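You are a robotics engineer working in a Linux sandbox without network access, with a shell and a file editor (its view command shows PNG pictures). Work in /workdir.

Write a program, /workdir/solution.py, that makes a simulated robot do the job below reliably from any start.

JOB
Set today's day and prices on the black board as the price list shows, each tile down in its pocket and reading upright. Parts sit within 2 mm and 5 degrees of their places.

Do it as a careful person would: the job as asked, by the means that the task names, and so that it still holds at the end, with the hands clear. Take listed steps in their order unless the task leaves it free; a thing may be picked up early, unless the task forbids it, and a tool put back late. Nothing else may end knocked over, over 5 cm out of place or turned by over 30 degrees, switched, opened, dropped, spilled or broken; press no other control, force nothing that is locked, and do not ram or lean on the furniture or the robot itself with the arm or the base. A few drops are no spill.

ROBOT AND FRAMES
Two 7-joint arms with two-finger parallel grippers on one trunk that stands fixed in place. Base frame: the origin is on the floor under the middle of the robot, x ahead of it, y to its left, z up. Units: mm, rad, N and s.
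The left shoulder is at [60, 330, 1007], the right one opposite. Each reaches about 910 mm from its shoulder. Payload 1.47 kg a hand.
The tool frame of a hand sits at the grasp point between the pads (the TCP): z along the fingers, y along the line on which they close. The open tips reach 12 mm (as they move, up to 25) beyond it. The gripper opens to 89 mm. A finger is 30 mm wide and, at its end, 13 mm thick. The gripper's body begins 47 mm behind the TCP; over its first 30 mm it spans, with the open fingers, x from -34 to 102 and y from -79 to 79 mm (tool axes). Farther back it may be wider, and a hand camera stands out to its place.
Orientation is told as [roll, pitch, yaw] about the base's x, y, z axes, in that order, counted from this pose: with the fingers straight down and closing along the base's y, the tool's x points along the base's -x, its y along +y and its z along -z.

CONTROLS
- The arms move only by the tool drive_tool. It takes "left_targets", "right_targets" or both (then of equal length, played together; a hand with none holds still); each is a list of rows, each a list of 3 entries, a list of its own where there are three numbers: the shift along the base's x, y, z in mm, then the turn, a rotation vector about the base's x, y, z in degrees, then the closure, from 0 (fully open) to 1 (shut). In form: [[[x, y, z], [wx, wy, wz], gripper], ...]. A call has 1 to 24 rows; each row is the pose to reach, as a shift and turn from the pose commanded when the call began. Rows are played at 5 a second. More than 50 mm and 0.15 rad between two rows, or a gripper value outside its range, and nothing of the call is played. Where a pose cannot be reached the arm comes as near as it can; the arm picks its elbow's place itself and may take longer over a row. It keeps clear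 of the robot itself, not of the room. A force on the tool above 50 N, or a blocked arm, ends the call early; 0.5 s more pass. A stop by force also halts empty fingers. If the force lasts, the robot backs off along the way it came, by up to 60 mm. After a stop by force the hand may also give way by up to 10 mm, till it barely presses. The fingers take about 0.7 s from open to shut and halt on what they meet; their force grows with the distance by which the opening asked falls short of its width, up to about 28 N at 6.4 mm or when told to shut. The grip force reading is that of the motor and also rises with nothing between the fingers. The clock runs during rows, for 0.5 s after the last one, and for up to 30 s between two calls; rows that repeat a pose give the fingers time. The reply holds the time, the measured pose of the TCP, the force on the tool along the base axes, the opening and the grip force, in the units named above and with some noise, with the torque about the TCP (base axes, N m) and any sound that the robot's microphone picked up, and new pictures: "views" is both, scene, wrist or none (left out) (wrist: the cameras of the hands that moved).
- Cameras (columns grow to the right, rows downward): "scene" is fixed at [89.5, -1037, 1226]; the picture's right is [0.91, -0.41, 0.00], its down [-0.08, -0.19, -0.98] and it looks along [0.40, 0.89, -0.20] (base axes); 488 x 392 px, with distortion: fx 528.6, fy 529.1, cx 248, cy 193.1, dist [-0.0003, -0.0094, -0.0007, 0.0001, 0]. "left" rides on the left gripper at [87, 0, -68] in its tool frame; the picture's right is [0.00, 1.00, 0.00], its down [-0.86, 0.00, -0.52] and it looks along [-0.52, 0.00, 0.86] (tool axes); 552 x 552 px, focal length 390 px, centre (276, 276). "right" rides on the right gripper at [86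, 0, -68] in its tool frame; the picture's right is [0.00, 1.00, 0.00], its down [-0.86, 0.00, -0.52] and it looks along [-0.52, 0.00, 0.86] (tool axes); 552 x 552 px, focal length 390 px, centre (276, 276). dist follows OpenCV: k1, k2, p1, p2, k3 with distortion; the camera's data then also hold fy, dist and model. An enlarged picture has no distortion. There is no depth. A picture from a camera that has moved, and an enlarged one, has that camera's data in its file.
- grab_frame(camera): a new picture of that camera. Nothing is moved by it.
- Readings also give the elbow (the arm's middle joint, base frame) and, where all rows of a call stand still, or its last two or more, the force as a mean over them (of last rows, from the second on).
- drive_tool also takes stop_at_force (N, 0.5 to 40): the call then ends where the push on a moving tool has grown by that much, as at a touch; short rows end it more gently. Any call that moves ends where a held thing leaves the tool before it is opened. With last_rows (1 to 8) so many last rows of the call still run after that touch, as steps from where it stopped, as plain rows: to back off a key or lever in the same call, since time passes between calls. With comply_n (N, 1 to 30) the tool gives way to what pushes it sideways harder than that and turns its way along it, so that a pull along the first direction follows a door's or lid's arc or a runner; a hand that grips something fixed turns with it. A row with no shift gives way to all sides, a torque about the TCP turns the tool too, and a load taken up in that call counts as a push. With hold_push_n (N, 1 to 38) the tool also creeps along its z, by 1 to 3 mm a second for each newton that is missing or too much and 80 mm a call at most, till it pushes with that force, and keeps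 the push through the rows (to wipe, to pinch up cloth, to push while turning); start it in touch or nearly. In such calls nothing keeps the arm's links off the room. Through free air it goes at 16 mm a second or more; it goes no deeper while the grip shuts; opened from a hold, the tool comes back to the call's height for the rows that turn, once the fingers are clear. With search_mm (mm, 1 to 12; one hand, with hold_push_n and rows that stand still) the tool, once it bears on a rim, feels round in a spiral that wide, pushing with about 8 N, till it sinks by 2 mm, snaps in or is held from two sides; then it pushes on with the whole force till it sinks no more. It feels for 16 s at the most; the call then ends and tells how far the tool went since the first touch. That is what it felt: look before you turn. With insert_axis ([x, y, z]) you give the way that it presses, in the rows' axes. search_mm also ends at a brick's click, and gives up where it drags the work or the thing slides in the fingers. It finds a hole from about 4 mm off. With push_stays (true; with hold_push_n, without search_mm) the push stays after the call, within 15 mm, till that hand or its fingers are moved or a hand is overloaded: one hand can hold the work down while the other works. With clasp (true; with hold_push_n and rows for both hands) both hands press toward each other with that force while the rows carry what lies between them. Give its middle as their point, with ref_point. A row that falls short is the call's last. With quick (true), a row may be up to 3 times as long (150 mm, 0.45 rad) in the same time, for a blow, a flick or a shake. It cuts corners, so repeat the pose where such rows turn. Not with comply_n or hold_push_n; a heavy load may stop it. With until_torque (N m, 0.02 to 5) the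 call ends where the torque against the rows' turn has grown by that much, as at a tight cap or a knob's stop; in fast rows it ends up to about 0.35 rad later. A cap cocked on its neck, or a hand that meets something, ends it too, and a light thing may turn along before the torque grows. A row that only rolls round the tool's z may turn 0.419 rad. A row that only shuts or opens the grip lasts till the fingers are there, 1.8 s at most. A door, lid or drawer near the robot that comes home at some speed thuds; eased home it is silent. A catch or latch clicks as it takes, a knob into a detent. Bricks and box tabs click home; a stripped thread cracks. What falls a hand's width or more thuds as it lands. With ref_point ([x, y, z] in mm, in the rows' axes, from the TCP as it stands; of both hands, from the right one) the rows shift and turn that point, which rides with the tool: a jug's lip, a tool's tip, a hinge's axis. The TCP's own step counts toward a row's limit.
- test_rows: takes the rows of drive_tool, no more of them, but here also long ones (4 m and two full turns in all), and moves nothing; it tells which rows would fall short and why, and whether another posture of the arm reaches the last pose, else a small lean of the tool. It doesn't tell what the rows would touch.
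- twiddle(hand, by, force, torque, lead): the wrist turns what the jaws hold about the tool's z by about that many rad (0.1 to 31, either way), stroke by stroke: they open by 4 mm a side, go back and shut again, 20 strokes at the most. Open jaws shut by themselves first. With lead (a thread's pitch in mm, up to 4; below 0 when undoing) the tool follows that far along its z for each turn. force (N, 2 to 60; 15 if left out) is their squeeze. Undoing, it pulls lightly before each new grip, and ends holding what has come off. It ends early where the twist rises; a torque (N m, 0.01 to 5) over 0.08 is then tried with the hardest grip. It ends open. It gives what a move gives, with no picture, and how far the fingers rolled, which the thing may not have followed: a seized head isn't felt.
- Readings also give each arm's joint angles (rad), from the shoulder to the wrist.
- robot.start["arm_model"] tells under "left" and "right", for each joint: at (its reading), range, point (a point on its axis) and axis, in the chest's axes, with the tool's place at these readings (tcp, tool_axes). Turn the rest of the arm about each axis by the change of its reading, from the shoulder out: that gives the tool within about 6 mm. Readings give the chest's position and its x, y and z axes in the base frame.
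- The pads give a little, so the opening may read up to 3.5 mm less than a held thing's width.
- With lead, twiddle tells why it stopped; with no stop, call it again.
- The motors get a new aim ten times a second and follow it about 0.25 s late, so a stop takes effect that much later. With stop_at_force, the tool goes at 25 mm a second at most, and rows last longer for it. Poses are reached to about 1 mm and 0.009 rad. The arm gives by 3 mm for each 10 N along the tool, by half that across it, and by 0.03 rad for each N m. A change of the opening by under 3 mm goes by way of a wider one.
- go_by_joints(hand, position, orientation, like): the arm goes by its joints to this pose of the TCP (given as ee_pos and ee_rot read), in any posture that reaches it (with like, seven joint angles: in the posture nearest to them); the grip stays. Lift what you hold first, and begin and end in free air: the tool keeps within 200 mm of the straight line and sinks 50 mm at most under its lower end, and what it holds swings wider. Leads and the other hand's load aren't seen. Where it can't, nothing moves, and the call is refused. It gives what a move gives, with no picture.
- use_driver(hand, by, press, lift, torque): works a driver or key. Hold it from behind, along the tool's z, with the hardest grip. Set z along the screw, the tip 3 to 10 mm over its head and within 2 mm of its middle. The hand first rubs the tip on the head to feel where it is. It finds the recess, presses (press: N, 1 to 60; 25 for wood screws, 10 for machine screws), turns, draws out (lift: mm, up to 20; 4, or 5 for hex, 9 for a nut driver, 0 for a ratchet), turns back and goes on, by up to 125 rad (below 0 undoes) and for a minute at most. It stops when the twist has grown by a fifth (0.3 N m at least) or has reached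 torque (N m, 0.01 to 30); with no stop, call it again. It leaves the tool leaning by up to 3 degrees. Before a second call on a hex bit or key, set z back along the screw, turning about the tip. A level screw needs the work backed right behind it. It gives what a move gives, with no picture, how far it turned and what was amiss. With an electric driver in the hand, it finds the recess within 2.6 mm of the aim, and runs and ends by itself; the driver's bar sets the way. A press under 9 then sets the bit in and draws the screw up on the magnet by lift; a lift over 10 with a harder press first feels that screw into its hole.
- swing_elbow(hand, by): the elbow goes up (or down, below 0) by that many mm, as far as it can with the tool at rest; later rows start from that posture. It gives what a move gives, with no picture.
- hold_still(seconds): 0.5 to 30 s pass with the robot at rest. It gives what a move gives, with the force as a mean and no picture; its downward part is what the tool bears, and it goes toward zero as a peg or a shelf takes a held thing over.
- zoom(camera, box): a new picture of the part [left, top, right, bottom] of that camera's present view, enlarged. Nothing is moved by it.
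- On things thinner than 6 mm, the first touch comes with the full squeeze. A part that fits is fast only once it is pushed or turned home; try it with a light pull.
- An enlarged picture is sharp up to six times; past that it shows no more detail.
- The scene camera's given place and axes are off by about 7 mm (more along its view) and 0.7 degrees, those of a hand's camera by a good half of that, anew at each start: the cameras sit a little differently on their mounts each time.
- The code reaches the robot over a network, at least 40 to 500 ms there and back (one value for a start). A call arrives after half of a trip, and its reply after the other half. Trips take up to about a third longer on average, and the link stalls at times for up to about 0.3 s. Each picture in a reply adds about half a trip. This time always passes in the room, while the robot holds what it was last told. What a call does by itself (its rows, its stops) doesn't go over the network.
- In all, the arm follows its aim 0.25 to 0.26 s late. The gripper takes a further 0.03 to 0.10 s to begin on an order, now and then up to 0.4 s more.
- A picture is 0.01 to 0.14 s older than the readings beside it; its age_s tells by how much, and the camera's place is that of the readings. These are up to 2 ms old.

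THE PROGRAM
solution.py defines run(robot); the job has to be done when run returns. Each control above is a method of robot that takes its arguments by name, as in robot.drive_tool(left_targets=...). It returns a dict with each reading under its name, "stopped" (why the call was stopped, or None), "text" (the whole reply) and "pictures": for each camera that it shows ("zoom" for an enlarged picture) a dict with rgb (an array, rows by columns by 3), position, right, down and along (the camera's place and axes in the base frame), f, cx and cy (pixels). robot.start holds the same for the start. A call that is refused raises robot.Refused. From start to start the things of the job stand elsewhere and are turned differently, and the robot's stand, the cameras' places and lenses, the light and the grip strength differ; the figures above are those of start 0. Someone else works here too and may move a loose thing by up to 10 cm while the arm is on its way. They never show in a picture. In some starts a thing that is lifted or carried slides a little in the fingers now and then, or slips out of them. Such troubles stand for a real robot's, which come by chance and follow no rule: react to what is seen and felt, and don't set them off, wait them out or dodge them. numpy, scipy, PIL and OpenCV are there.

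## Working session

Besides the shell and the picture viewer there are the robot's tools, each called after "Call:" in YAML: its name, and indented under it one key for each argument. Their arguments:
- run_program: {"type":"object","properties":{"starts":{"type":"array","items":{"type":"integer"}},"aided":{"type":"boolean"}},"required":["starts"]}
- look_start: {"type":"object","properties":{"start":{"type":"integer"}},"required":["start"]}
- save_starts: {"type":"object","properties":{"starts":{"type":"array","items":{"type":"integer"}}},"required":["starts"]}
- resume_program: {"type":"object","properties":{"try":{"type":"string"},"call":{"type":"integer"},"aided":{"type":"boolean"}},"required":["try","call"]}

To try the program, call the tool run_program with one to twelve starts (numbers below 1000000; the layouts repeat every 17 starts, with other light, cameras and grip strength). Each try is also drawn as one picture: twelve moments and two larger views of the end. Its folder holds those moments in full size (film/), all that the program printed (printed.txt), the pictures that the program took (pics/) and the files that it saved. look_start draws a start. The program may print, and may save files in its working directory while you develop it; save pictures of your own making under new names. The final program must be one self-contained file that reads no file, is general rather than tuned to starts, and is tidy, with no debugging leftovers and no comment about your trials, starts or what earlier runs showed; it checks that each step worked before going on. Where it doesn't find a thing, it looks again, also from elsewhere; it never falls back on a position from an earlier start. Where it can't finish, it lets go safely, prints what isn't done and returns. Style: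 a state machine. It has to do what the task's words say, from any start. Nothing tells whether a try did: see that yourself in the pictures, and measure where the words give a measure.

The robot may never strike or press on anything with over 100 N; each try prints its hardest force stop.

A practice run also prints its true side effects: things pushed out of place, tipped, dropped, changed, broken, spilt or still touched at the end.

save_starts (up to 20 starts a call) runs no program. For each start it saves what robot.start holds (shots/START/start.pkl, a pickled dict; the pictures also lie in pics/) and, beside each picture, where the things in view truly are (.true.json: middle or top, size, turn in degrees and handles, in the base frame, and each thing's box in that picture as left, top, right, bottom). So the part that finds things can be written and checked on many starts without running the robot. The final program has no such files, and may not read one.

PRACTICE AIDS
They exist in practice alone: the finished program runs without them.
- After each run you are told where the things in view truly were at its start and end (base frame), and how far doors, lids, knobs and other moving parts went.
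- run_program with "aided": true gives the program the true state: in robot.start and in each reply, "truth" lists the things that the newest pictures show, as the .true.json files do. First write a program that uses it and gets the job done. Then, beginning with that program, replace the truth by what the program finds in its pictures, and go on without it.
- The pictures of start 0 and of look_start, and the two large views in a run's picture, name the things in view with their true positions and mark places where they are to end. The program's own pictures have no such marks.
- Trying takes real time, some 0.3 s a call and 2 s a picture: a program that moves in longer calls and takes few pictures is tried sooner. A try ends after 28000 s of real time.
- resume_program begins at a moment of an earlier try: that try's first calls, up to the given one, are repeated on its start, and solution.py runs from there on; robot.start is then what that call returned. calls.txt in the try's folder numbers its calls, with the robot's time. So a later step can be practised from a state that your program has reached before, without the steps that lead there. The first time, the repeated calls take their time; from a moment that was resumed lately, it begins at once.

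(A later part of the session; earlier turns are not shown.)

```bash
cd /workdir; wc -l src/*.py; cat dev/build.sh; cat src/a_model.py
```

```text
  185 src/a_model.py
  357 src/b_vision.py
  171 src/c_arm.py
  346 src/d_room.py
  437 src/e_job.py
   37 src/z_dev.py
 1533 total
#!/bin/bash
cd /workdir/src
if [ "$1" = final ]; then cat a_model.py b_vision.py c_arm.py d_room.py e_job.py | grep -v '# DEV' > ../solution.py
else cat a_model.py b_vision.py c_arm.py d_room.py e_job.py z_dev.py > ../solution.py; fi
python3 -c "import runpy; runpy.run_path('/workdir/solution.py')" && wc -l ../solution.py
"""Set the day and the prices on the black pocket board as the price list shows.

The hand cameras are calibrated on the board's pocket outlines.  The tiles pictured
on the price list are cut out and serve as the templates by which the real tiles are
recognised and measured, on the counter and in the fingers.  A state machine (Job)
then moves one tile at a time and checks every step by picture, grip width or touch.

Units are mm, degrees and N.  A frame is a 4 x 4 matrix in the base frame.  The frame
of a printed thing lies in the middle of its face, x to the right and y up as it reads.
"""
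import itertools
from collections import Counter
from contextlib import suppress
from dataclasses import dataclass, field
from enum import Enum, auto
from functools import lru_cache
from typing import NamedTuple

import cv2
import numpy as np
from scipy.ndimage import gaussian_filter, gaussian_filter1d, gaussian_gradient_magnitude
from scipy.optimize import least_squares
from scipy.spatial.transform import Rotation


# ------------------------------------------------------------------ shapes of the things

class Kind(NamedTuple):
    """A sort of tile."""
    size: tuple         # width and height of its face
    bar: tuple          # length, thickness and y of its red underline
    listed: float       # how much larger the list prints its lettering


DIGIT = Kind((30.0, 40.0), (21.4, 3.3, -13.55), 1.135)
DAY = Kind((56.0, 34.0), (42.2, 2.5, -11.33), 1.11)
TILE_THICKNESS = 18.0

BOARD_SIZE = (280.0, 235.0)
BOARD_THICKNESS = 19.0
BAND_HEIGHT = 58.0                  # the red band along the board's top
POCKETS = [(78.0, 86.5, DAY)] + [(x, y, DIGIT) for y in (29.5, -26.5, -82.5)
                                 for x in (-2.0, 45.0, 92.0)]
POCKET_DEPTH = 7.0
OUTLINE_EXCESS = 2.55               # a pocket's light outline, over the size of its tile
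BLANK_SPOTS = [(x, y) for x in (-100.0, -70.0) for y in (-80.0, -35.0, 10.0)]

LIST_SCALE = 1.05                   # the list pictures the board at this scale
LIST_SLOPE = 60.0
LIST_WIDTH = 420.0
LIST_BELOW, LIST_ABOVE = 142.0, 166.0       # panel below and above the picture's middle
LIST_BOX = ((-LIST_WIDTH / 2, LIST_WIDTH / 2), (22 - LIST_BELOW, LIST_ABOVE), (-1, 0))

TRAY_SIZE = (250.0, 260.0)
TRAY_RIM, TRAY_FLOOR, RIM_WIDTH = 12.0, 4.0, 7.0
USUAL_COUNTER = 840.0               # where the search for the counter's height begins

FULL_OPENING = 88.7


def tip_depth(opening):
    """How far the finger tips reach beyond the TCP; they swing back as they open."""
    return float(np.interp(opening, (0, 30, 36, 46, 62, 75, 89),
                           (24.3, 24.8, 24.5, 23.6, 20.8, 17.3, 12.1)))


def finger_boxes(opening):
    """Pads, pad carriers and links as (x, y, z) ranges in the tool frame."""
    half, tip = opening / 2, tip_depth(opening)
    boxes = [((-15, 15), (half, half + 13), (tip - 42, tip)),
             ((-12, 12), (half - 4, half + 34), (tip - 72, tip - 42))]
    return boxes + [(x, (-y[1], -y[0]), z) for x, y, z in boxes]


BODY_BOXES = [((-32, 32), (-52, 52), (-150, -47)),      # housing
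              ((-9, 9), (-88, 88), (-95, -50)),         # outer links
              ((-57, -30), (-18, 18), (-130, -83)),     # plug
              ((30, 112), (-16, 16), (-130, -66)),      # camera and bracket
              ((-48, 48), (-48, 48), (-250, -150))]     # wrist


def box_points(box, step):
    """Points on the surface of a box."""
    axes = [np.linspace(a, b, int(np.ceil((b - a) / step)) + 1) for a, b in box]
    points = np.stack(np.meshgrid(*axes), -1).reshape(-1, 3)
    return points[np.isclose(points[..., None], np.array(box)).any((1, 2))]


@lru_cache(maxsize=None)
def hand_points(opening):
    """Points on the fingers and points on the rest of the hand, in the tool frame."""
    return (np.vstack([box_points(box, 6) for box in finger_boxes(opening)]),
            np.vstack([box_points(box, 14) for box in BODY_BOXES]))


def tile_box(kind):
    width, height = kind.size
    return (-width / 2, width / 2), (-height / 2, height / 2), (-TILE_THICKNESS, 0)


@lru_cache(maxsize=None)
def tile_points(kind):
    return box_points(tile_box(kind), 9)


# ------------------------------------------------------------------------------ geometry

def frame(position=(0, 0, 0), yaw=0.0, pitch=0.0, roll=0.0):
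    matrix = np.eye(4)
    matrix[:3, :3] = Rotation.from_euler("xyz", (roll, pitch, yaw), degrees=True).as_matrix()
    matrix[:3, 3] = position
    return matrix


def nudged(matrix, twist):
    """The frame shifted and turned in its own axes by (x, y, z, rotation vector)."""
    step = np.eye(4)
    step[:3, :3] = cv2.Rodrigues(np.radians(np.asarray(twist[3:], float)))[0]
    step[:3, 3] = twist[:3]
    return matrix @ step


def placed(matrix, points):
    """Points given in a frame (with or without z), in the base frame."""
    points = np.asarray(points, float)
    return points @ matrix[:3, :points.shape[-1]].T + matrix[:3, 3]


def local(matrix, points):
    return (np.asarray(points, float) - matrix[:3, 3]) @ matrix[:3, :3]


def relative(outer, inner):
    return np.linalg.solve(outer, inner)


def yaw_of(matrix):
    return float(np.degrees(np.arctan2(matrix[1, 0], matrix[0, 0])))


def tilt_of(matrix):
    return float(np.degrees(np.arccos(np.clip(matrix[2, 2], -1, 1))))


def wrapped(angle):
    return (angle + 180) % 360 - 180


def flat_distance(a, b):
    return float(np.hypot(*(a[:2, 3] - b[:2, 3])))


def within(outer, size, inner):
    """Whether a frame's origin lies over a rectangle of that size round another's."""
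    return bool((abs(local(outer, inner[:3, 3])[:2]) < np.divide(size, 2)).all())


FINGERS_DOWN = np.diag([-1.0, 1.0, -1.0, 1.0])
SHIFTS, TURNS = np.eye(6)[:3], np.eye(6)[3:]
SLIDING = np.array([*SHIFTS[:2], TURNS[2]])     # the freedoms of a thing on a known level
LEVEL = np.array([*SHIFTS, TURNS[2]])           # ... on an unknown level
FREE = np.eye(6)


class Pose(NamedTuple):
    """A tool pose whose closing line is level.  A positive lean lifts the camera."""
    x: float
    y: float
    z: float
    heading: float
    lean: float = 0.0

    @classmethod
    def of(cls, tool):
        heading = np.degrees(np.arctan2(-tool[0, 1], tool[1, 1]))
        return cls(*tool[:3, 3], heading, np.degrees(np.arctan2(tool[2, 0], -tool[2, 2])))

    @property
    def tool(self):
        return frame(self[:3], self.heading, self.lean) @ FINGERS_DOWN

    def raised(self, by):
        return self._replace(z=self.z + by)
```

```bash
cd /workdir; cat src/b_vision.py
```

```text
# ------------------------------------------------------------------------------ pictures

def grid(size, scale):
    """x and y of the pixel centres of a flat picture of that size, at scale px/mm."""
    columns, rows = (int(round(side * scale)) for side in size)
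    return np.meshgrid((np.arange(columns) - (columns - 1) / 2) / scale,
                       ((rows - 1) / 2 - np.arange(rows)) / scale)


def rectangle(x, y, centre, size, soft):
    """Coverage of a rectangle whose edges are ramps of the width soft."""
    return (np.clip((size[0] / 2 - abs(x - centre[0])) / soft + 0.5, 0, 1)
            * np.clip((size[1] / 2 - abs(y - centre[1])) / soft + 0.5, 0, 1))


class View:
    """A hand camera's picture, with the parts that the robot's own hand hides."""

    def __init__(self, picture, arm):
        self.arm, self.tool = arm, arm.tool
        rgb = np.asarray(picture["rgb"], np.float32)
        self.green, self.white = np.ascontiguousarray(rgb[..., 1]), rgb.min(2)
        self.red = (rgb[..., 0] - rgb[..., 1]) / (rgb[..., 0] + rgb[..., 1] + 20)
        self.lens = np.array([[picture["f"], 0, picture["cx"] - 0.5],
                              [0, picture["f"], picture["cy"] - 0.5], [0, 0, 1]])
        axes = np.column_stack([picture[name] for name in ("right", "down", "along")])
        self.given = frame(picture["position"])
        self.given[:3, :3] = Rotation.from_matrix(axes).as_matrix()
        self.clear = np.ones(rgb.shape[:2], np.float32)
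        for box in finger_boxes(arm.opening):
            self.hide(self.tool, box)

    @property
    def camera(self):
        return nudged(self.given, self.arm.mount)

    def pixels(self, points):
        rays = local(self.camera, points) @ self.lens.T
        return rays[..., :2] / np.maximum(rays[..., 2:], 1.0)

    def on_plane(self, pixels, plane, mount=None):
        """Where the pixels' rays meet a plane, in that plane's x and y."""
        camera = relative(plane, self.camera if mount is None else nudged(self.given, mount))
        rays = np.column_stack([pixels, np.ones(len(pixels))]) @ np.linalg.inv(self.lens).T
        rays = rays @ camera[:3, :3].T
        return camera[:2, 3] - rays[:, :2] * camera[2, 3] / rays[:, 2:]

    def silhouette(self, matrix, box):
        """Mask of the pixels that a box covers."""
        corners = self.pixels(placed(matrix, list(itertools.product(*box))))
        mask = np.zeros(self.clear.shape, np.uint8)
        hull = cv2.convexHull(np.clip(corners, -2e4, 2e4).round().astype(np.int32))
        return cv2.fillConvexPoly(mask, hull, 1) > 0

    def hide(self, matrix, box):
        self.clear[self.silhouette(matrix, box)] = 0

    def flat(self, layer, plane, size, scale):
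        """The layer as it looks on a plane, seen square on."""
        columns, rows = (int(round(side * scale)) for side in size)
        to_plane = np.array([[1, 0, -(columns - 1) / 2], [0, -1, (rows - 1) / 2],
                             [0, 0, scale]])
        warp = self.lens @ relative(self.camera, plane)[:3, [0, 1, 3]] @ to_plane
        return cv2.warpPerspective(layer, warp, (columns, rows),
                                   flags=cv2.INTER_LINEAR | cv2.WARP_INVERSE_MAP)

    def sample(self, layer, points):
        """The layer at the points, NaN where they are hidden or outside the picture."""
        at = self.pixels(points).reshape(len(points), -1, 2).astype(np.float32)
        values = cv2.remap(layer, at, None, cv2.INTER_CUBIC)
        values[cv2.remap(self.clear, at, None, cv2.INTER_LINEAR) < 0.99] = np.nan
        return values.reshape(points.shape[:-1])

    def shows(self, matrix, kind):
        """Whether the print of such a tile would lie in clear view there, and near enough."""
        return bool(0 < self.grain(matrix) < 1.4 and
                    self.flat(self.clear, matrix, np.subtract(kind.size, 3), 0.5).min() > 0.99)

    def confuses(self, a, b):
        """Whether two frames look the same in this view."""
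        apart = np.linalg.norm(self.pixels(a[:3, 3]) - self.pixels(b[:3, 3])) * self.grain(a)
        return apart < 2.5 and abs(wrapped(yaw_of(a) - yaw_of(b))) < 4

    def grain(self, matrix):
        """The size of a pixel, in mm, at the frame's origin."""
        return local(self.camera, matrix[:3, 3])[2] / self.lens[0, 0]


# -------------------------------------------------------------- the board and the price list

def best_match(view, layers, templates, planes, size, scale):
    """Score and frame of the best place for the templates on any of the planes."""
    x, y = grid(size, scale)
    best = (-1.0, None)
    layers = [cv2.GaussianBlur(layer * view.clear, (0, 0), 1.2) for layer in layers]
    for plane in planes:
        score = 0
        for layer, template in zip(layers, templates):
            flat = view.flat(layer, plane, size, scale)
            flat[::2, ::2] += 0.05       # keeps blank areas from matching by chance
            score += cv2.matchTemplate(flat, template.astype(np.float32), cv2.TM_CCOEFF_NORMED)
        row, column = np.unravel_index(score.argmax(), score.shape)
        if score[row, column] / len(layers) > best[0]:
            height, width = templates[0].shape
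            patch = np.s_[row:row + height, column:column + width]
            best = (score[row, column] / len(layers),
                    plane @ frame((x[patch].mean(), y[patch].mean(), 0)))
    return best


def band_template(x, y):
    return rectangle(x, y, (0, (BOARD_SIZE[1] - BAND_HEIGHT) / 2), (BOARD_SIZE[0], BAND_HEIGHT), 4)


def spot_board(view, height):
    """A rough frame of the board, from its red band and its pocket outlines."""
    x, y = grid(np.add(BOARD_SIZE, 10), 0.4)
    outlines = sum(rectangle(x, y, place, np.add(kind.size, 6), 4)
                   - rectangle(x, y, place, np.add(kind.size, -1), 4) for *place, kind in POCKETS)
    thin = cv2.morphologyEx(view.white, cv2.MORPH_TOPHAT, np.ones((5, 5)))
    layers = np.clip(thin / 40, 0, 1), np.clip(view.red * 3, 0, 1)
    middle = view.on_plane(view.lens[None, :2, 2], frame((0, 0, height)))[0]
    planes = [frame((*middle, height), yaw) for yaw in range(0, 360, 3)]
    return best_match(view, layers, (outlines, band_template(x, y)), planes, (900, 900), 0.4)[1]


def spot_list(view, board):
    """A rough frame of the list's picture, which leans on the counter behind the board."""
    x, y = (axis / LIST_SCALE for axis in grid(np.multiply(BOARD_SIZE, LIST_SCALE), 0.4))
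    cells = sum(rectangle(x, y, place, kind.size, 4) for *place, kind in POCKETS)
    layers = view.green / 255, np.clip(view.red * 3, 0, 1)
    foot = board[:3, 3] - (0, 0, BOARD_THICKNESS)
    planes = [frame(foot + (behind, 0, 0), yaw, roll=LIST_SLOPE) @ frame((0, LIST_BELOW, 0))
              for behind in range(100, 340, 12) for yaw in range(-114, -65, 6)]
    return best_match(view, layers, (cells, band_template(x, y)), planes, (900, 330), 0.4)[1]


def spot_tray(view, counter):
    """Score and frame of the best match for a tray's rim in the view."""
    x, y = grid(np.add(TRAY_SIZE, 24), 0.5)
    rim = (rectangle(x, y, (0, 0), np.add(TRAY_SIZE, 2), 2)
           - rectangle(x, y, (0, 0), np.subtract(TRAY_SIZE, 12), 2))
    edges = gaussian_gradient_magnitude(np.log(view.green + 10), 0.8)
    level = frame((0, 0, counter + TRAY_RIM))
    middle = view.on_plane(view.lens[None, :2, 2], level)[0]
    planes = [level @ frame((*middle, 0), yaw) for yaw in range(0, 180, 2)]
    return best_match(view, [np.clip(edges * 30, 0, 1)], [rim], planes, (560, 560), 0.5)


def outline(pockets, excess, scale=1.0):
    """Points along the sides of the pockets, with their outward normals."""
    points, normals = [], []
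    for *place, kind in pockets:
        for normal in np.array([(1, 0), (-1, 0), (0, 1), (0, -1)]):
            for share in np.linspace(-0.38, 0.38, 5):
                points.append(place + np.add(kind.size, excess) * (normal / 2 + share * normal[::-1]))
                normals.append(normal)
    return np.array(points) * scale, np.array(normals, float)


def trace(view, plane, points, normals, reach, ridge):
    """Search across an outline for a light line (ridge) or for a light-to-dark edge.

    Returns the indices of the points where one was found, and its pixels there."""
    step, blur = 0.1, max(0.6, 0.9 * view.grain(plane))
    rim = int(2.5 * blur / step)
    across = np.arange(-round(reach / step) - rim, round(reach / step) + rim + 1) * step
    strips = (points[:, None, None] + across[:, None, None] * normals[:, None, None]
              + np.linspace(-2, 2, 5)[:, None] * normals[:, None, None, ::-1])
    profile = view.sample(view.white if ridge else view.green, placed(plane, strips)).mean(2)
    order = 2 if ridge else 1
    response = -gaussian_filter1d(profile, blur / step, 1, order, truncate=2.5 + ridge)
    response = np.nan_to_num(response[:, rim:-rim]) * (blur / step) ** order
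    peak = response.argmax(1)
    found = np.flatnonzero((response.max(1) > 5) & (peak > 0) & (peak < response.shape[1] - 1))
    on_line = points + across[rim + peak, None] * normals
    return found, view.pixels(placed(plane, on_line[found]))


def fit_outline(views, plane, lines, freedoms, reaches, ridge=True, calibrate=()):
    """Fit a printed outline to the views, and with it the camera mounts of those arms.

    Returns the frame, the share of the visible outline that fits, and its point count."""
    points, normals = lines
    doubt = np.array([4, 4, 4, 0.5, 0.5, 0.5])      # of a camera's mount as it is given
    count = len(freedoms)
    for reach in reaches:
        traced = [(view, *trace(view, plane, points, normals, reach, ridge)) for view in views]
        if sum(len(found) for _, found, _ in traced) < 6:
            return plane, 0.0, 0

        def misfit(values):
            mounts = dict(zip(calibrate, values[count:].reshape(-1, 6)))
            moved = nudged(plane, values[:count] @ freedoms)
            gaps = [((view.on_plane(pixels, moved, mounts.get(view.arm)) - points[found])
                     * normals[found]).sum(1) for view, found, pixels in traced]
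            return np.concatenate([*gaps, 0.02 * values[:count],
                                   *(0.2 * mount / doubt for mount in mounts.values())])

        first = np.concatenate([np.zeros(count), *(arm.mount for arm in calibrate)])
        fit = least_squares(misfit, first, loss="soft_l1", f_scale=0.05 + 0.08 * reach, max_nfev=40)
        plane = nudged(plane, fit.x[:count] @ freedoms)
        for arm, mount in zip(calibrate, fit.x[count:].reshape(-1, 6)):
            arm.mount = mount
    good = int((abs(fit.fun[:-len(first)]) < 0.6).sum())
    visible = sum(np.isfinite(view.sample(view.green, placed(plane, points))).sum() for view in views)
    return plane, good / max(visible, 1), good


# ---------------------------------------------------------------------------------- tiles

FACE_SCALE = 2.5        # px/mm of the face templates
FACE_MARGIN = 4.4       # the rounded rim of a tile, both sides together, is left out
SAME_FACE = 0.08        # unexplained share up to which a tile is taken to show a listed face
STILL_THERE = 0.3       # ... up to which a known tile is taken to be where it was
ANY_TILE = 0.6          # ... up to which a thing with a red bar is taken for a tile


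def ink_at(view, matrix, size, zoom=1.0):
    """The dark strokes on a face, with shadow and glare evened out."""
    rim = 10
    flat = view.flat(view.green, matrix, (size + 2 * rim / FACE_SCALE) * zoom, FACE_SCALE / zoom)
    paper = cv2.morphologyEx(flat, cv2.MORPH_CLOSE, np.ones((2 * rim + 1, 2 * rim + 1), np.uint8))
    ink = ((paper - flat) / (paper + 0.1 * paper.max() + 1))[rim:-rim, rim:-rim]
    contrast = cv2.blur(cv2.dilate(ink, np.ones((25, 25), np.uint8)), (13, 13))
    return ink / (np.maximum(contrast, 0.3 * contrast.max()) + 1e-3)


class Face:
    """The print of a tile, as the list pictures it: ink from 0 (paper) to 1."""

    def __init__(self, view, cell, kind):
        self.kind = kind
        self.size = np.subtract(kind.size, FACE_MARGIN)
        self.x, self.y = grid(self.size, FACE_SCALE)
        length, thickness, bar_y = kind.bar
        self.lettered = self.y > bar_y + thickness / 2 + 1.5
        self.bar = rectangle(self.x, self.y, (0, bar_y), (length, thickness), 0.9)
        ink = ink_at(view, cell, self.size, kind.listed)
        paper, dark = np.percentile(ink, (40, 95))
        self.ink = np.clip((ink - paper) / max(dark - paper, 0.01), 0, 1) * self.lettered + self.bar

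    def likeness(self, other):
        if other.kind != self.kind:
            return 0.0
        a, b = (gaussian_filter(face.ink, 1.5)[self.lettered] for face in (self, other))
        return float(np.corrcoef(a, b)[0, 1])

    @lru_cache(maxsize=None)
    def blurred(self, blur):
        """An orthonormal basis for the print in any focus near that one, and its gradient."""
        ink, down, right, *curved = (
            gaussian_filter(self.ink, blur * FACE_SCALE, order, mode="nearest").ravel()
            for order in ((0, 0), (1, 0), (0, 1), (0, 2), (2, 0), (1, 1)))
        basis = np.linalg.qr(np.column_stack([np.ones_like(ink), ink, *curved]))[0]
        return basis, np.column_stack([right, -down]) * FACE_SCALE / np.linalg.norm(ink - ink.mean())

    def misfit(self, view, matrix, blur):
        """What the print leaves unexplained there; its squares sum to 1 if it explains nothing."""
        ink = cv2.GaussianBlur(ink_at(view, matrix, self.size), (0, 0), blur * FACE_SCALE,
                               borderType=cv2.BORDER_REPLICATE).ravel()
        ink = ink - ink.mean()
        if ink @ self.ink.ravel() <= 0:
            return np.full(len(ink), len(ink) ** -0.5)
        basis, _ = self.blurred(round(float(np.hypot(blur, 0.5 * view.grain(matrix))), 1))
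        return (ink - basis @ (basis.T @ ink)) / np.linalg.norm(ink)

    def align(self, view, matrix, freedoms, doubts, blurs=(1.6, 0.6)):
        """Fit the face's frame to a view.  Returns the unexplained share and the frame."""
        points = np.column_stack([self.x.ravel(), self.y.ravel(), np.zeros(self.x.size)])
        rays = points - local(matrix, view.camera[:3, 3])
        moves = freedoms[:, None, :3] + np.cross(np.radians(freedoms[:, None, 3:]), points)
        drifts = moves[..., :2] - moves[..., 2:] * rays[:, :2] / rays[:, 2:]
        values = np.zeros(len(freedoms))
        for blur in blurs:
            basis, gradient = self.blurred(round(float(np.hypot(blur, 0.5 * view.grain(matrix))), 1))
            slopes = (drifts * gradient).sum(2).T
            slopes -= basis @ (basis.T @ slopes)
            for _ in range(15):
                gaps = self.misfit(view, nudged(matrix, values @ freedoms), blur)
                prior = np.diag((gaps @ gaps + 1e-3) / 100 / np.square(doubts))
                change = -np.linalg.solve(slopes.T @ slopes + prior, slopes.T @ gaps + prior @ values)
                values += change
                if abs(change).max() < 0.05:
                    break
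        return float(gaps @ gaps), nudged(matrix, values @ freedoms)


@dataclass(eq=False)
class Tile:
    frame: np.ndarray
    kind: Kind
    face: Face              # the listed face that it shows, None if it shows none of them
    misfit: float
    grain: float            # pixel size of the view that it was measured in
    missed: int = 0         # views in a row that should have shown it and did not
    failed: set = field(default_factory=set)    # grips that did not work where it lies

    def update(self, sighting):
        if flat_distance(self.frame, sighting.frame) > 8:
            self.failed = set()
        self.frame, self.face = sighting.frame, sighting.face
        self.misfit, self.grain = sighting.misfit, sighting.grain


def underlines(view, plane):
    """Middle, direction and length of each short red bar, taken to lie in that plane."""
    thin = cv2.morphologyEx(cv2.GaussianBlur(view.red, (0, 0), 0.7), cv2.MORPH_TOPHAT,
                            np.ones((25, 25)))
    red = (np.minimum(thin, view.red) > 0.13) & (view.clear > 0)
    count, labels, stats, _ = cv2.connectedComponentsWithStats(red.astype(np.uint8))
    for label in range(1, count):
        if not 12 < stats[label, cv2.CC_STAT_AREA] < 6000:
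            continue
        rows, columns = np.nonzero(labels == label)
        points = view.on_plane(np.column_stack([columns, rows]), plane)
        spread, axes = np.linalg.eigh(np.cov(points.T))
        thickness, length = np.sqrt(12 * abs(spread))
        if 14 < length < 60 and thickness < 0.33 * length:
            yield points.mean(0), np.degrees(np.arctan2(axes[1, 1], axes[0, 1])), length


def sight(view, pairs):
    """The tile that results from the best of these pairs of a face and a guessed frame."""
    fits = [(*face.align(view, guess, FREE, (8, 8, 12, 2, 2, 10)), face) for face, guess in pairs]
    misfit, matrix, face = min(fits, key=lambda fit: fit[0])
    return Tile(matrix, face.kind, face if misfit < SAME_FACE else None, misfit, view.grain(matrix))


def spot_tiles(view, faces, height, expected):
    """The face-up tiles in a view: the expected ones where they lie, others by their bars."""
    tiles = []
    for tile in expected:
        if tile.face:
            new = sight(view, [(tile.face, tile.frame)])
            if new.face or (new.misfit < STILL_THERE and view.confuses(new.frame, tile.frame)):
                tiles.append(new if new.face else tile)
    level = frame((0, 0, height))
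    for middle, direction, length in underlines(view, level):
        bars = [view.pixels(placed(tile.frame, (0, tile.kind.bar[2]))) for tile in tiles]
        if bars and np.linalg.norm(view.on_plane(bars, level) - middle, axis=1).min() < 8:
            continue
        kind = min((DIGIT, DAY), key=lambda kind: abs(np.log(length / kind.bar[0])))
        guesses = [level @ frame((*middle, 0), direction + turn) @ frame((0, -kind.bar[2], 0))
                   for turn in (0, 180)]
        guesses = [guess for guess in guesses if view.shows(guess, kind)]
        pairs = [(face, guess) for face in faces if face.kind == kind for guess in guesses]
        if not pairs:
            continue
        pairs.sort(key=lambda pair: np.square(pair[0].misfit(view, pair[1], 1.6)).sum())
        tile = sight(view, pairs[:3])
        if tile.face is None:
            face = pairs[0][0]
            tile.frame = max(guesses, key=lambda guess: ink_at(view, guess, face.size)[face.lettered].sum())
        if abs(tile.frame[2, 3] - height) < 45 and (tile.face or len(guesses) == 2 and tile.misfit < ANY_TILE):
            tiles.append(tile)
    return tiles
```

```bash
cd /workdir; cat src/c_arm.py src/d_room.py
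```

```text
# ---------------------------------------------------------------------------------- arms

class Dropped(Exception):
    """The tile has left the fingers."""


class Stuck(Exception):
    """A hand could not get to where it was sent."""


class Arm:
    """One arm: its reach, its latest readings and its motions."""

    ROW_MM, ROW_DEGREES = 36.0, 7.0

    def __init__(self, robot, name):
        self.robot, self.name = robot, name
        self.side = 1 if name == "left" else -1
        model = robot.start["arm_model"][name]
        points, last_axis = np.array(model["point"]), np.array(model["axis"][6])
        hand = np.array(model["tcp"]) - points[4]
        self.shoulder = robot.start["chest position"] + points[0] @ robot.start["chest axes"]
        self.span = np.linalg.norm(np.diff(points[[0, 3, 4]], axis=0), axis=1).sum()
        self.hand_length = abs(hand @ last_axis)
        self.wrist_offset = np.linalg.norm(np.cross(hand, last_axis))
        self.spin = -np.sign(hand @ last_axis)
        self.swing = model["axis"][0][2]
        self.mount = np.zeros(6)        # correction of the camera's place on the hand
        self.closure = 0.0
        self.holding = False
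        self.read(robot.start)
        self.aim = self.tool            # the commanded frame, as far as it is known

    def read(self, reply):
        self.position, self.orientation, self.opening, self.joints = (
            reply[f"{self.name}_{key}"] for key in ("ee_pos", "ee_rot", "grip_width", "joint angles"))
        roll, pitch, yaw = np.degrees(self.orientation)
        self.tool = frame(self.position, yaw, pitch, roll) @ FINGERS_DOWN

    @property
    def pose(self):
        return Pose.of(self.aim)

    def bearing(self, x, y):
        return np.degrees(np.arctan2(y - self.shoulder[1], x - self.shoulder[0]))

    def turn(self, pose):
        """The wrist's turn; its stops lie at 0 and 360, with the camera toward the shoulder."""
        return (pose.heading - self.bearing(pose.x, pose.y)) % 360

    def spare_reach(self, pose):
        heading, lean = np.radians(pose[3:])
        along = np.array([-np.sin(lean) * np.cos(heading), -np.sin(lean) * np.sin(heading),
                          -np.cos(lean)])
        flange = np.array(pose[:3]) - self.hand_length * along - self.shoulder
        axial = flange @ along
        radial = np.sqrt(max(flange @ flange - axial ** 2, 0.0))
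        return self.span - np.hypot(axial, radial - self.wrist_offset)

    def effort(self, pose):
        """A cost that grows near the limits of the arm and is infinite beyond them."""
        spare, from_stop = self.spare_reach(pose), 180 - abs(self.turn(pose) - 180)
        if spare < 4 or from_stop < 8:
            return np.inf
        return (max(0.0, 30 - spare) / 14) ** 2 + (max(0.0, 25 - from_stop) / 14) ** 2

    def path(self, goals, start=None):
        """Poses, one row apart, through the goals; the wrist keeps between its stops."""
        turn = self.turn(start or self.pose)
        if start is None:
            start, by_joint = self.pose, 180 + self.spin * np.degrees(self.joints[6])
            turn = by_joint + wrapped(turn - by_joint)
        poses, here = [], np.array(start._replace(heading=turn))
        for goal in goals:
            there = np.array(goal._replace(heading=self.turn(goal)))
            line = np.linspace(here, there, 41)
            line[:, 3] += self.bearing(line[:, 0], line[:, 1])
            steps = np.diff(line, axis=0)
            rows = 40 * max(np.linalg.norm(steps[:, :3], axis=1).max() / self.ROW_MM,
                            np.linalg.norm(steps[:, 3:], axis=1).max() / self.ROW_DEGREES)
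            pace = np.cumsum([0.4, *np.ones(int(np.ceil(rows))), 0.4])
            for share in pace / pace[-1]:
                x, y, z, turn, lean = here + share * (there - here)
                poses.append(Pose(x, y, z, turn + self.bearing(x, y), lean))
            here = there
        return poses

    def rows(self, poses):
        rows, last = [], np.zeros(3)
        for tool in (pose.tool for pose in poses):
            turn = Rotation.from_matrix(tool[:3, :3] @ self.aim[:3, :3].T).as_rotvec(degrees=True)
            long_way = turn * (1 - 360 / max(np.linalg.norm(turn), 1e-6))
            last = min(turn, long_way, key=lambda vector: np.linalg.norm(vector - last))
            rows.append([(tool[:3, 3] - self.aim[:3, 3]).tolist(), last.tolist(), self.closure])
        return {f"{self.name}_targets": rows}

    def can_follow(self, poses):
        """Ask the controller whether it could drive through these poses."""
        picks = np.unique(np.linspace(0, len(poses) - 1, 24).round().astype(int))
        try:
            reply = self.robot.test_rows(**self.rows([poses[index] for index in picks]))
        except self.robot.Refused:
            return True
        return "would fall short" not in reply["text"]

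    def play(self, poses, **options):
        """Drive through the poses.  Returns False if the arm was stopped or fell short."""
        for first in range(0, len(poses), 24):
            part = poses[first:first + 24]
            reply = self.robot.drive_tool(**self.rows(part), **options)
            self.read(reply)
            error = relative(part[-1].tool, self.tool)
            arrived = (not reply["stopped"] and "out of reach" not in reply["text"]
                       and np.linalg.norm(error[:3, 3]) < 5)
            self.aim = self.tool
            if arrived:     # most of the difference is the joints' own scatter
                turn = Rotation.from_matrix(error[:3, :3]).as_rotvec(degrees=True)
                self.aim = nudged(part[-1].tool, 0.3 * np.concatenate([error[:3, 3], turn]))
            if self.holding and self.opening < DIGIT.size[0] - 6:
                self.holding = False
                raise Dropped
            if not arrived:
                return False
        return True

    def drive(self, *goals):
        if not self.play(self.path(goals)):
            raise Stuck(f"the {self.name} hand did not get to {np.round(goals[-1])}")

    def rise(self, by):
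        """Go straight up, as far as the arm can."""
        self.play(self.path([self.pose.raised(by)]))

    def lower(self, goal, slow):
        """Go over the goal and down, slowly over the last mm.  Returns True if it touched first."""
        height = max(self.pose.z - goal.z, 1.0)
        slow = min(slow, height)
        heights = [*np.linspace(height, slow, 2 + int((height - slow) / 12))[1:],
                   *np.linspace(slow, 0, 2 + min(int(slow / 1.1), 12))[1:]]
        poses = self.path([goal.raised(height)]) + [goal.raised(up) for up in heights]
        return not self.play(poses, stop_at_force=4)

    def untwist(self):
        """Take the posture with the elbow straight above the arm, at the same pose."""
        first = self.swing * np.radians(self.bearing(*self.position[:2]))
        like = [float(first), 0.0, 0.0, self.joints[3], 0.0, *self.joints[5:]]
        with suppress(self.robot.Refused):
            self.read(self.robot.go_by_joints(hand=self.name, position=list(self.position),
                                              orientation=list(self.orientation), like=like))
            self.aim = self.tool

    def feel_in(self, radius):
        """Bearing on a rim, feel round for the hole and push into it."""
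        self.play([self.pose] * 3, hold_push_n=6, search_mm=radius, insert_axis=[0, 0, -1])

    def set_opening(self, opening):
        """Choose the opening that the fingers take during the next motion."""
        self.closure = float(np.clip(1 - opening / FULL_OPENING, 0, 1))

    def work_fingers(self, opening):
        self.holding = False
        self.set_opening(opening)
        self.play([self.pose] * 4)

    def look(self, box=None):
        """A new picture from the hand's camera, or of a part of its view."""
        reply = (self.robot.grab_frame(camera=self.name) if box is None
                 else self.robot.zoom(camera=self.name, box=[float(edge) for edge in box]))
        return View(reply["pictures"][self.name if box is None else "zoom"], self)


# --------------------------------------------------------------------- what is known so far

CAMERA_AT = np.array([87.0, 0.0, -68.0])        # in the tool frame
CAMERA_ALONG = np.array([-0.52, 0.0, 0.855])
LOOK_HEIGHT = 50.0      # from where a tile is looked at, above the pose that grips it
CARRY_HEIGHT = 24.0     # of a carried tile's underside above the board


def view_pose(point, heading, lean, distance):
    """The pose at which the hand's camera looks at the point from that distance."""
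    ahead = placed(Pose(0, 0, 0, heading, lean).tool, CAMERA_AT + distance * CAMERA_ALONG)
    return Pose(*(point - ahead), heading, lean)


class Room:
    """The board, the list, the trays and the tiles, as last seen."""

    def __init__(self):
        self.board = self.sheet = None      # frames of the board and of the list's picture
        self.wanted = []                    # the listed face for each pocket
        self.trays, self.tiles = [], []

    @property
    def counter(self):
        return self.board[2, 3] - BOARD_THICKNESS

    def seat(self, pocket):
        """The frame of a tile that sits in that pocket."""
        return self.board @ frame((*POCKETS[pocket][:2], TILE_THICKNESS - POCKET_DEPTH))

    def on_pocket(self, pocket):
        """The tiles that lie in or across that pocket."""
        half = np.divide(POCKETS[pocket][2].size, 2) + 3
        return [tile for tile in self.tiles
                if (abs(local(self.seat(pocket), placed(tile.frame, tile_points(tile.kind)))[:, :2])
                    < half).all(1).any()]

    def sits_in(self, tile, pocket):
        offset = relative(self.seat(pocket), tile.frame)
        return (tile.face is self.wanted[pocket] and np.hypot(*offset[:2, 3]) < 3
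                and abs(offset[2, 3]) < 2.5 and abs(yaw_of(offset)) < 4 and tilt_of(offset) < 5)

    def open_pockets(self):
        return [pocket for pocket in range(len(POCKETS))
                if not any(self.sits_in(tile, pocket) for tile in self.tiles)]

    def loose_tiles(self):
        return [tile for tile in self.tiles
                if not any(self.sits_in(tile, pocket) for pocket in range(len(POCKETS)))]

    def over_board(self, matrix):
        return within(self.board, BOARD_SIZE, matrix)

    def move_board(self, board):
        """Take a new frame for the board; the tiles on it go along."""
        for tile in self.tiles:
            if self.over_board(tile.frame):
                tile.frame = board @ relative(self.board, tile.frame)
        self.board = board

    def blocks(self, skip):
        """Top frame and size of everything low that stands on the counter."""
        blocks = [(tile.frame, tile.kind.size) for tile in self.tiles if tile is not skip]
        for tray in self.trays:
            x, y = np.subtract(TRAY_SIZE, RIM_WIDTH) / 2
            blocks.append((tray @ frame((0, 0, TRAY_FLOOR - TRAY_RIM)), TRAY_SIZE))
            for side in (-1, 1):
                blocks.append((tray @ frame((side * x, 0, 0)), (RIM_WIDTH, TRAY_SIZE[1])))
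                blocks.append((tray @ frame((0, side * y, 0)), (TRAY_SIZE[0], RIM_WIDTH)))
        return blocks + [(self.board, BOARD_SIZE)]

    def low_gap(self, points, skip=None):
        """The least distance from the points to the counter and the low things on it."""
        gap = points[:, 2].min() - self.counter
        points = points[points[:, 2] < self.counter + 70]
        if len(points):
            middle = points.mean(0)
            radius = np.linalg.norm(points - middle, axis=1).max()
            for top, size in self.blocks(skip):
                if np.linalg.norm(top[:3, 3] - middle) < radius + np.hypot(*size) / 2 + 20:
                    near = local(top, points)
                    beside = (abs(near[:, :2]) - np.divide(size, 2)).max(1)
                    gap = min(gap, np.maximum(beside, near[:, 2]).min())
        return gap

    def high_gap(self, points, tcp):
        """The least distance to the list, and to the unmapped clutter that flanks it."""
        if self.sheet is None:
            return np.inf
        x, y, z = local(self.sheet, points).T
        to_list = np.maximum.reduce([abs(x) - LIST_WIDTH / 2, z,
                                     points[:, 2] - placed(self.sheet, (0, LIST_ABOVE))[2]])
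        foot = frame(placed(self.sheet, (0, -LIST_BELOW)), yaw_of(self.sheet))
        _, behind, above = local(foot, points).T
        limit = max(80.0, local(foot, tcp)[1] + 65)
        return min(to_list.min(), np.maximum(limit - behind, above - 200).min())

    def gaps(self, pose, opening, skip=None, load=()):
        """Clearance of the hand and its load from the low things and from the high ones."""
        fingers, body = (placed(pose.tool, part) for part in hand_points(round(opening)))
        points = np.vstack([fingers, placed(pose.tool, np.reshape(load, (-1, 3)))])
        return (min(self.low_gap(points, skip), self.low_gap(body, skip) - 4),
                self.high_gap(np.vstack([points, body]), pose[:3]))

    def is_free(self, arm, pose, load=()):
        """Whether the hand may pass through that pose, with its fingers at any opening."""
        if arm.spare_reach(pose) < 2:
            return False
        if self.board is None:
            return True
        low, high = self.gaps(pose, 40 if len(load) else 60, load=load)
        return low > 3 and high > 8

    def route(self, arm, goal, load=(), start=None):
        """Goals that lead the hand there: straight on, or turning over open counter."""
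        here = start or arm.pose
        routes = [[goal]]
        if self.board is not None:
            top = max(here.z, goal.z)
            x = self.board[0, 3] - 50
            middle = (here.y + goal.y) / 2
            for z in (top, top + 40):
                for y in np.linspace(middle, arm.shoulder[1], 3):
                    ends = [Pose(x, y, z, arm.turn(end) + arm.bearing(x, y), end.lean)
                            for end in (here, goal)]
                    routes += [[ends[0], goal], [ends[1], goal], [*ends, goal]]
        for goals in routes:
            if all(self.is_free(arm, pose, load) for pose in arm.path(goals, start)[1:-1]):
                return goals
        return None

    def supports(self, matrix, kind):
        """The heights at which the face of a tile that lies flat there can be."""
        if self.over_board(matrix):
            corners = placed(matrix, tile_points(kind))
            sunk = any((abs(local(self.seat(index), corners)[:, :2])
                        < np.divide(pocket[2].size, 2) + 3).all()
                       for index, pocket in enumerate(POCKETS))
            heights = [BOARD_THICKNESS] + [BOARD_THICKNESS - POCKET_DEPTH] * sunk
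        else:
            heights = [TRAY_FLOOR * any(within(tray, TRAY_SIZE, matrix) for tray in self.trays)]
        return self.counter + TILE_THICKNESS + np.array(heights)

    def grounded(self, view, tile):
        """A sighted tile's frame, moved along the line of sight onto what it lies on.

        A tile that lies askew, or on something unknown, keeps the frame as it was seen."""
        eye, seen = view.camera[:3, 3], tile.frame[:3, 3]
        heights = self.counter + TILE_THICKNESS + np.array(
            [0, TRAY_FLOOR, BOARD_THICKNESS - POCKET_DEPTH, BOARD_THICKNESS])
        doubt = 1.5 + 6 * tile.grain if tile.face else np.inf
        for height in sorted(heights, key=lambda height: abs(height - seen[2])):
            flat = frame(eye + (seen - eye) * (height - eye[2]) / (seen[2] - eye[2]), yaw_of(tile.frame))
            if (abs(height - seen[2]) < doubt and tilt_of(tile.frame) < 5.5
                    and np.isclose(height, self.supports(flat, tile.kind)).any()):
                return flat
        return tile.frame

    def absorb_tray(self, view):
        score, tray = spot_tray(view, self.counter)
        dbg(self, f"tray {score:.2f} {desc(tray)}")  # DEV
        if score > 0.36 and flat_distance(tray, self.board) > 240:
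            self.trays = [known for known in self.trays if flat_distance(known, tray) > 240] + [tray]

    def absorb(self, view):
        """Bring the tiles up to date with a view.  Returns the tiles that it shows."""
        view.hide(self.sheet, LIST_BOX)
        expected = [tile for tile in self.tiles if view.shows(tile.frame, tile.kind)]
        shown = []
        for new in spot_tiles(view, dict.fromkeys(self.wanted), self.counter + 22, expected):
            if new in expected:
                shown.append(new)
                continue
            new.frame = self.grounded(view, new)
            known = min(self.tiles, key=lambda tile: flat_distance(tile.frame, new.frame), default=None)
            if known is None or flat_distance(known.frame, new.frame) > 20:
                self.tiles.append(new)
                shown.append(new)
            elif new.face or not known.face:
                if (new.grain < 1.2 * known.grain or new.face is not known.face
                        or not view.confuses(known.frame, new.frame)):
                    known.update(new)
                shown.append(known)
        for tile in expected + shown:
            tile.missed = 0 if tile in shown else tile.missed + 1
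        self.tiles = [tile for tile in self.tiles if tile.missed < 3]
        return shown


# ------------------------------------------------------------------------------ planning

SHALLOW_GRIP, SEAT_GRIP, DEEP_GRIP = 5.0, 8.5, 13.0     # the tips' reach down a tile's sides
SEAT_SLACK = 3.6                    # how far the fingers may open between seated tiles
SEAT_LEANS = range(-20, 36, 5)
FETCH_LEANS = range(-20, 66, 5)


@lru_cache(maxsize=None)
def pad_offset(lean, depth, width):
    """The TCP's place, toward the camera and up, that centres the pads on a tile's sides."""
    x, z = np.meshgrid(np.linspace(-15, 15, 61), tip_depth(width) - np.linspace(0, 30, 61))
    sin, cos = np.sin(np.radians(lean)), np.cos(np.radians(lean))
    along, up = x * cos + z * sin, x * sin - z * cos
    top = up.min() + depth
    return -along[up < top].mean(), -top


class Grip(NamedTuple):
    """A way to hold a tile."""
    arm: Arm
    kind: Kind
    angle: int          # the hand's heading from the tile's own; square at multiples of 90
    lean: float
    depth: float
    slack: float = SEAT_SLACK

    @property
    def width(self):
        angle = np.radians(self.angle)
        return round(float(np.abs([np.sin(angle), np.cos(angle)]) @ self.kind.size))

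    def pose(self, tile_frame):
        heading = yaw_of(tile_frame) + self.angle
        along, up = pad_offset(self.lean, self.depth, self.width)
        x, y, z = tile_frame[:3, 3]
        return Pose(x - along * np.cos(np.radians(heading)), y - along * np.sin(np.radians(heading)),
                    z + up, heading, self.lean)

    def effort(self, tile_frame):
        pose = self.pose(tile_frame)
        return max(self.arm.effort(pose), self.arm.effort(pose.raised(LOOK_HEIGHT)))


def between_pads(in_hand, grip):
    """A tile's frame in the tool frame, centred and squared up as the closed pads do it."""
    pitch = np.degrees(np.arctan2(in_hand[0, 2], -in_hand[2, 2]))
    return (frame((in_hand[0, 3], 0, in_hand[2, 3]), pitch=-pitch) @ FINGERS_DOWN
            @ frame(yaw=-grip.angle))


class Move(NamedTuple):
    """One carry of a tile: into a pocket or, with pocket None, to a spot for a new grip."""
    tile: Tile
    grip: Grip
    goal: np.ndarray
    pocket: int = None


class Planner:
    """Chooses the next tile, the hand, the grip and, where needed, a stop on the way."""

    def __init__(self, room, arms):
        self.room, self.arms = room, arms

    def cost(self, grip, tile_frame, tile):
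        """What it costs to hold the tile there with that grip and to open the fingers."""
        effort = grip.effort(tile_frame)
        if effort == np.inf:
            return np.inf
        low, high = self.room.gaps(grip.pose(tile_frame), grip.width + grip.slack, skip=tile)
        if low < 0.3 or high < 12:
            return np.inf
        return effort + 0.4 * max(0.0, 2 - low) + (max(0.0, 30 - high) / 15) ** 2

    def grips(self, kind, leans, depth, skews=(0,)):
        for arm, side, skew, lean in itertools.product(self.arms, range(0, 360, 90), skews, leans):
            yield (lean / (18 if lean > 0 else 12)) ** 2, Grip(arm, kind, side + skew, lean, depth)

    def pick_up(self, tile, grip):
        """The cost of picking the tile up, and the grip with the opening that suits."""
        if grip[:4] not in tile.failed and (grip.angle % 180, grip.depth) not in tile.failed:
            for slack, extra in ((12.0, 0.0), (7.0, 0.7), (SEAT_SLACK, 2.5)):
                cost = self.cost(grip._replace(slack=slack), tile.frame, tile)
                if cost < np.inf:
                    return cost + extra, grip._replace(slack=slack)
        return np.inf, grip

    def seatings(self, tile, pocket):
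        """The grips with which the tile can go into the pocket, with their costs."""
        costs = [(bias + self.cost(grip, self.room.seat(pocket), tile), grip)
                 for bias, grip in self.grips(tile.kind, SEAT_LEANS, SEAT_GRIP)]
        return [(cost, grip) for cost, grip in costs if cost < np.inf]

    def direct(self, tile, pocket):
        options = [(np.inf, None)]
        for cost, grip in self.seatings(tile, pocket):
            more, grip = self.pick_up(tile, grip)
            options.append((cost + more, Move(tile, grip, self.room.seat(pocket), pocket)))
        return min(options, key=lambda option: option[0])

    def spots(self, tile):
        """Frames for the tile on the free, flat part of the board."""
        others = [other for other in self.room.tiles if other is not tile]
        for place in BLANK_SPOTS:
            spot = self.room.board @ frame((*place, TILE_THICKNESS))
            if all(flat_distance(spot, other.frame) > 64 for other in others):
                yield from (spot @ frame(yaw=yaw) for yaw in range(0, 360, 15))

    def fetches(self, tile):
        """The grips with which the tile can be taken; skew ones only where no square one fits."""
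        for skews in ((0,), (-10, 10), (-20, 20), (-32, 32, 45)):
            found = []
            for depth, extra in ((DEEP_GRIP, 0.0), (SEAT_GRIP, 1.0), (SHALLOW_GRIP, 6.0)):
                for bias, grip in self.grips(tile.kind, FETCH_LEANS, depth, skews):
                    cost, grip = self.pick_up(tile, grip)
                    found += [(cost + extra + bias / 2, grip)] * int(cost < np.inf)
            if found:
                break
        return found

    def via_spot(self, tile, pocket=None):
        """The first of two moves: to a spot from which a new grip reaches the pocket."""
        fetches = self.fetches(tile)
        seatings = [] if pocket is None else self.seatings(tile, pocket)
        options = []
        for spot in self.spots(tile):
            legs = [min(((cost + grip.effort(spot), grip) for cost, grip in choices),
                        key=lambda leg: leg[0], default=(np.inf, None))
                    for choices in ([fetches] if pocket is None else [fetches, seatings])]
            options.append((sum(cost for cost, _ in legs), spot, [grip for _, grip in legs]))
        for cost, spot, grips in sorted(options, key=lambda option: option[0]):
            if cost < np.inf and all(self.cost(grip._replace(slack=12.0), spot, tile) < np.inf
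                                     for grip in grips):
                return Move(tile, grips[0], spot)
        return None

    def next_move(self, busy_arm):
        room = self.room
        pairs = [(tile, pocket) for pocket in room.open_pockets() for tile in room.loose_tiles()
                 if tile.face is room.wanted[pocket] and set(room.on_pocket(pocket)) <= {tile}]
        options = []
        for tile, pocket in pairs:
            cost, move = self.direct(tile, pocket)
            if cost < (np.inf if room.over_board(tile.frame) else 6) and tilt_of(tile.frame) < 1:
                options.append((cost + 2 * (move.grip.arm is not busy_arm)
                                - 20 * room.over_board(tile.frame), move))
        if options:
            return min(options, key=lambda option: option[0])[1]
        in_the_way = [(tile, None) for pocket in room.open_pockets()
                      for tile in room.on_pocket(pocket) if tile in room.loose_tiles()]
        moves = itertools.chain((self.via_spot(*pair) for pair in pairs),
                                (self.direct(*pair)[1] for pair in pairs),
                                (self.via_spot(*pair) for pair in in_the_way))
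        return next((move for move in moves if move), None)
```

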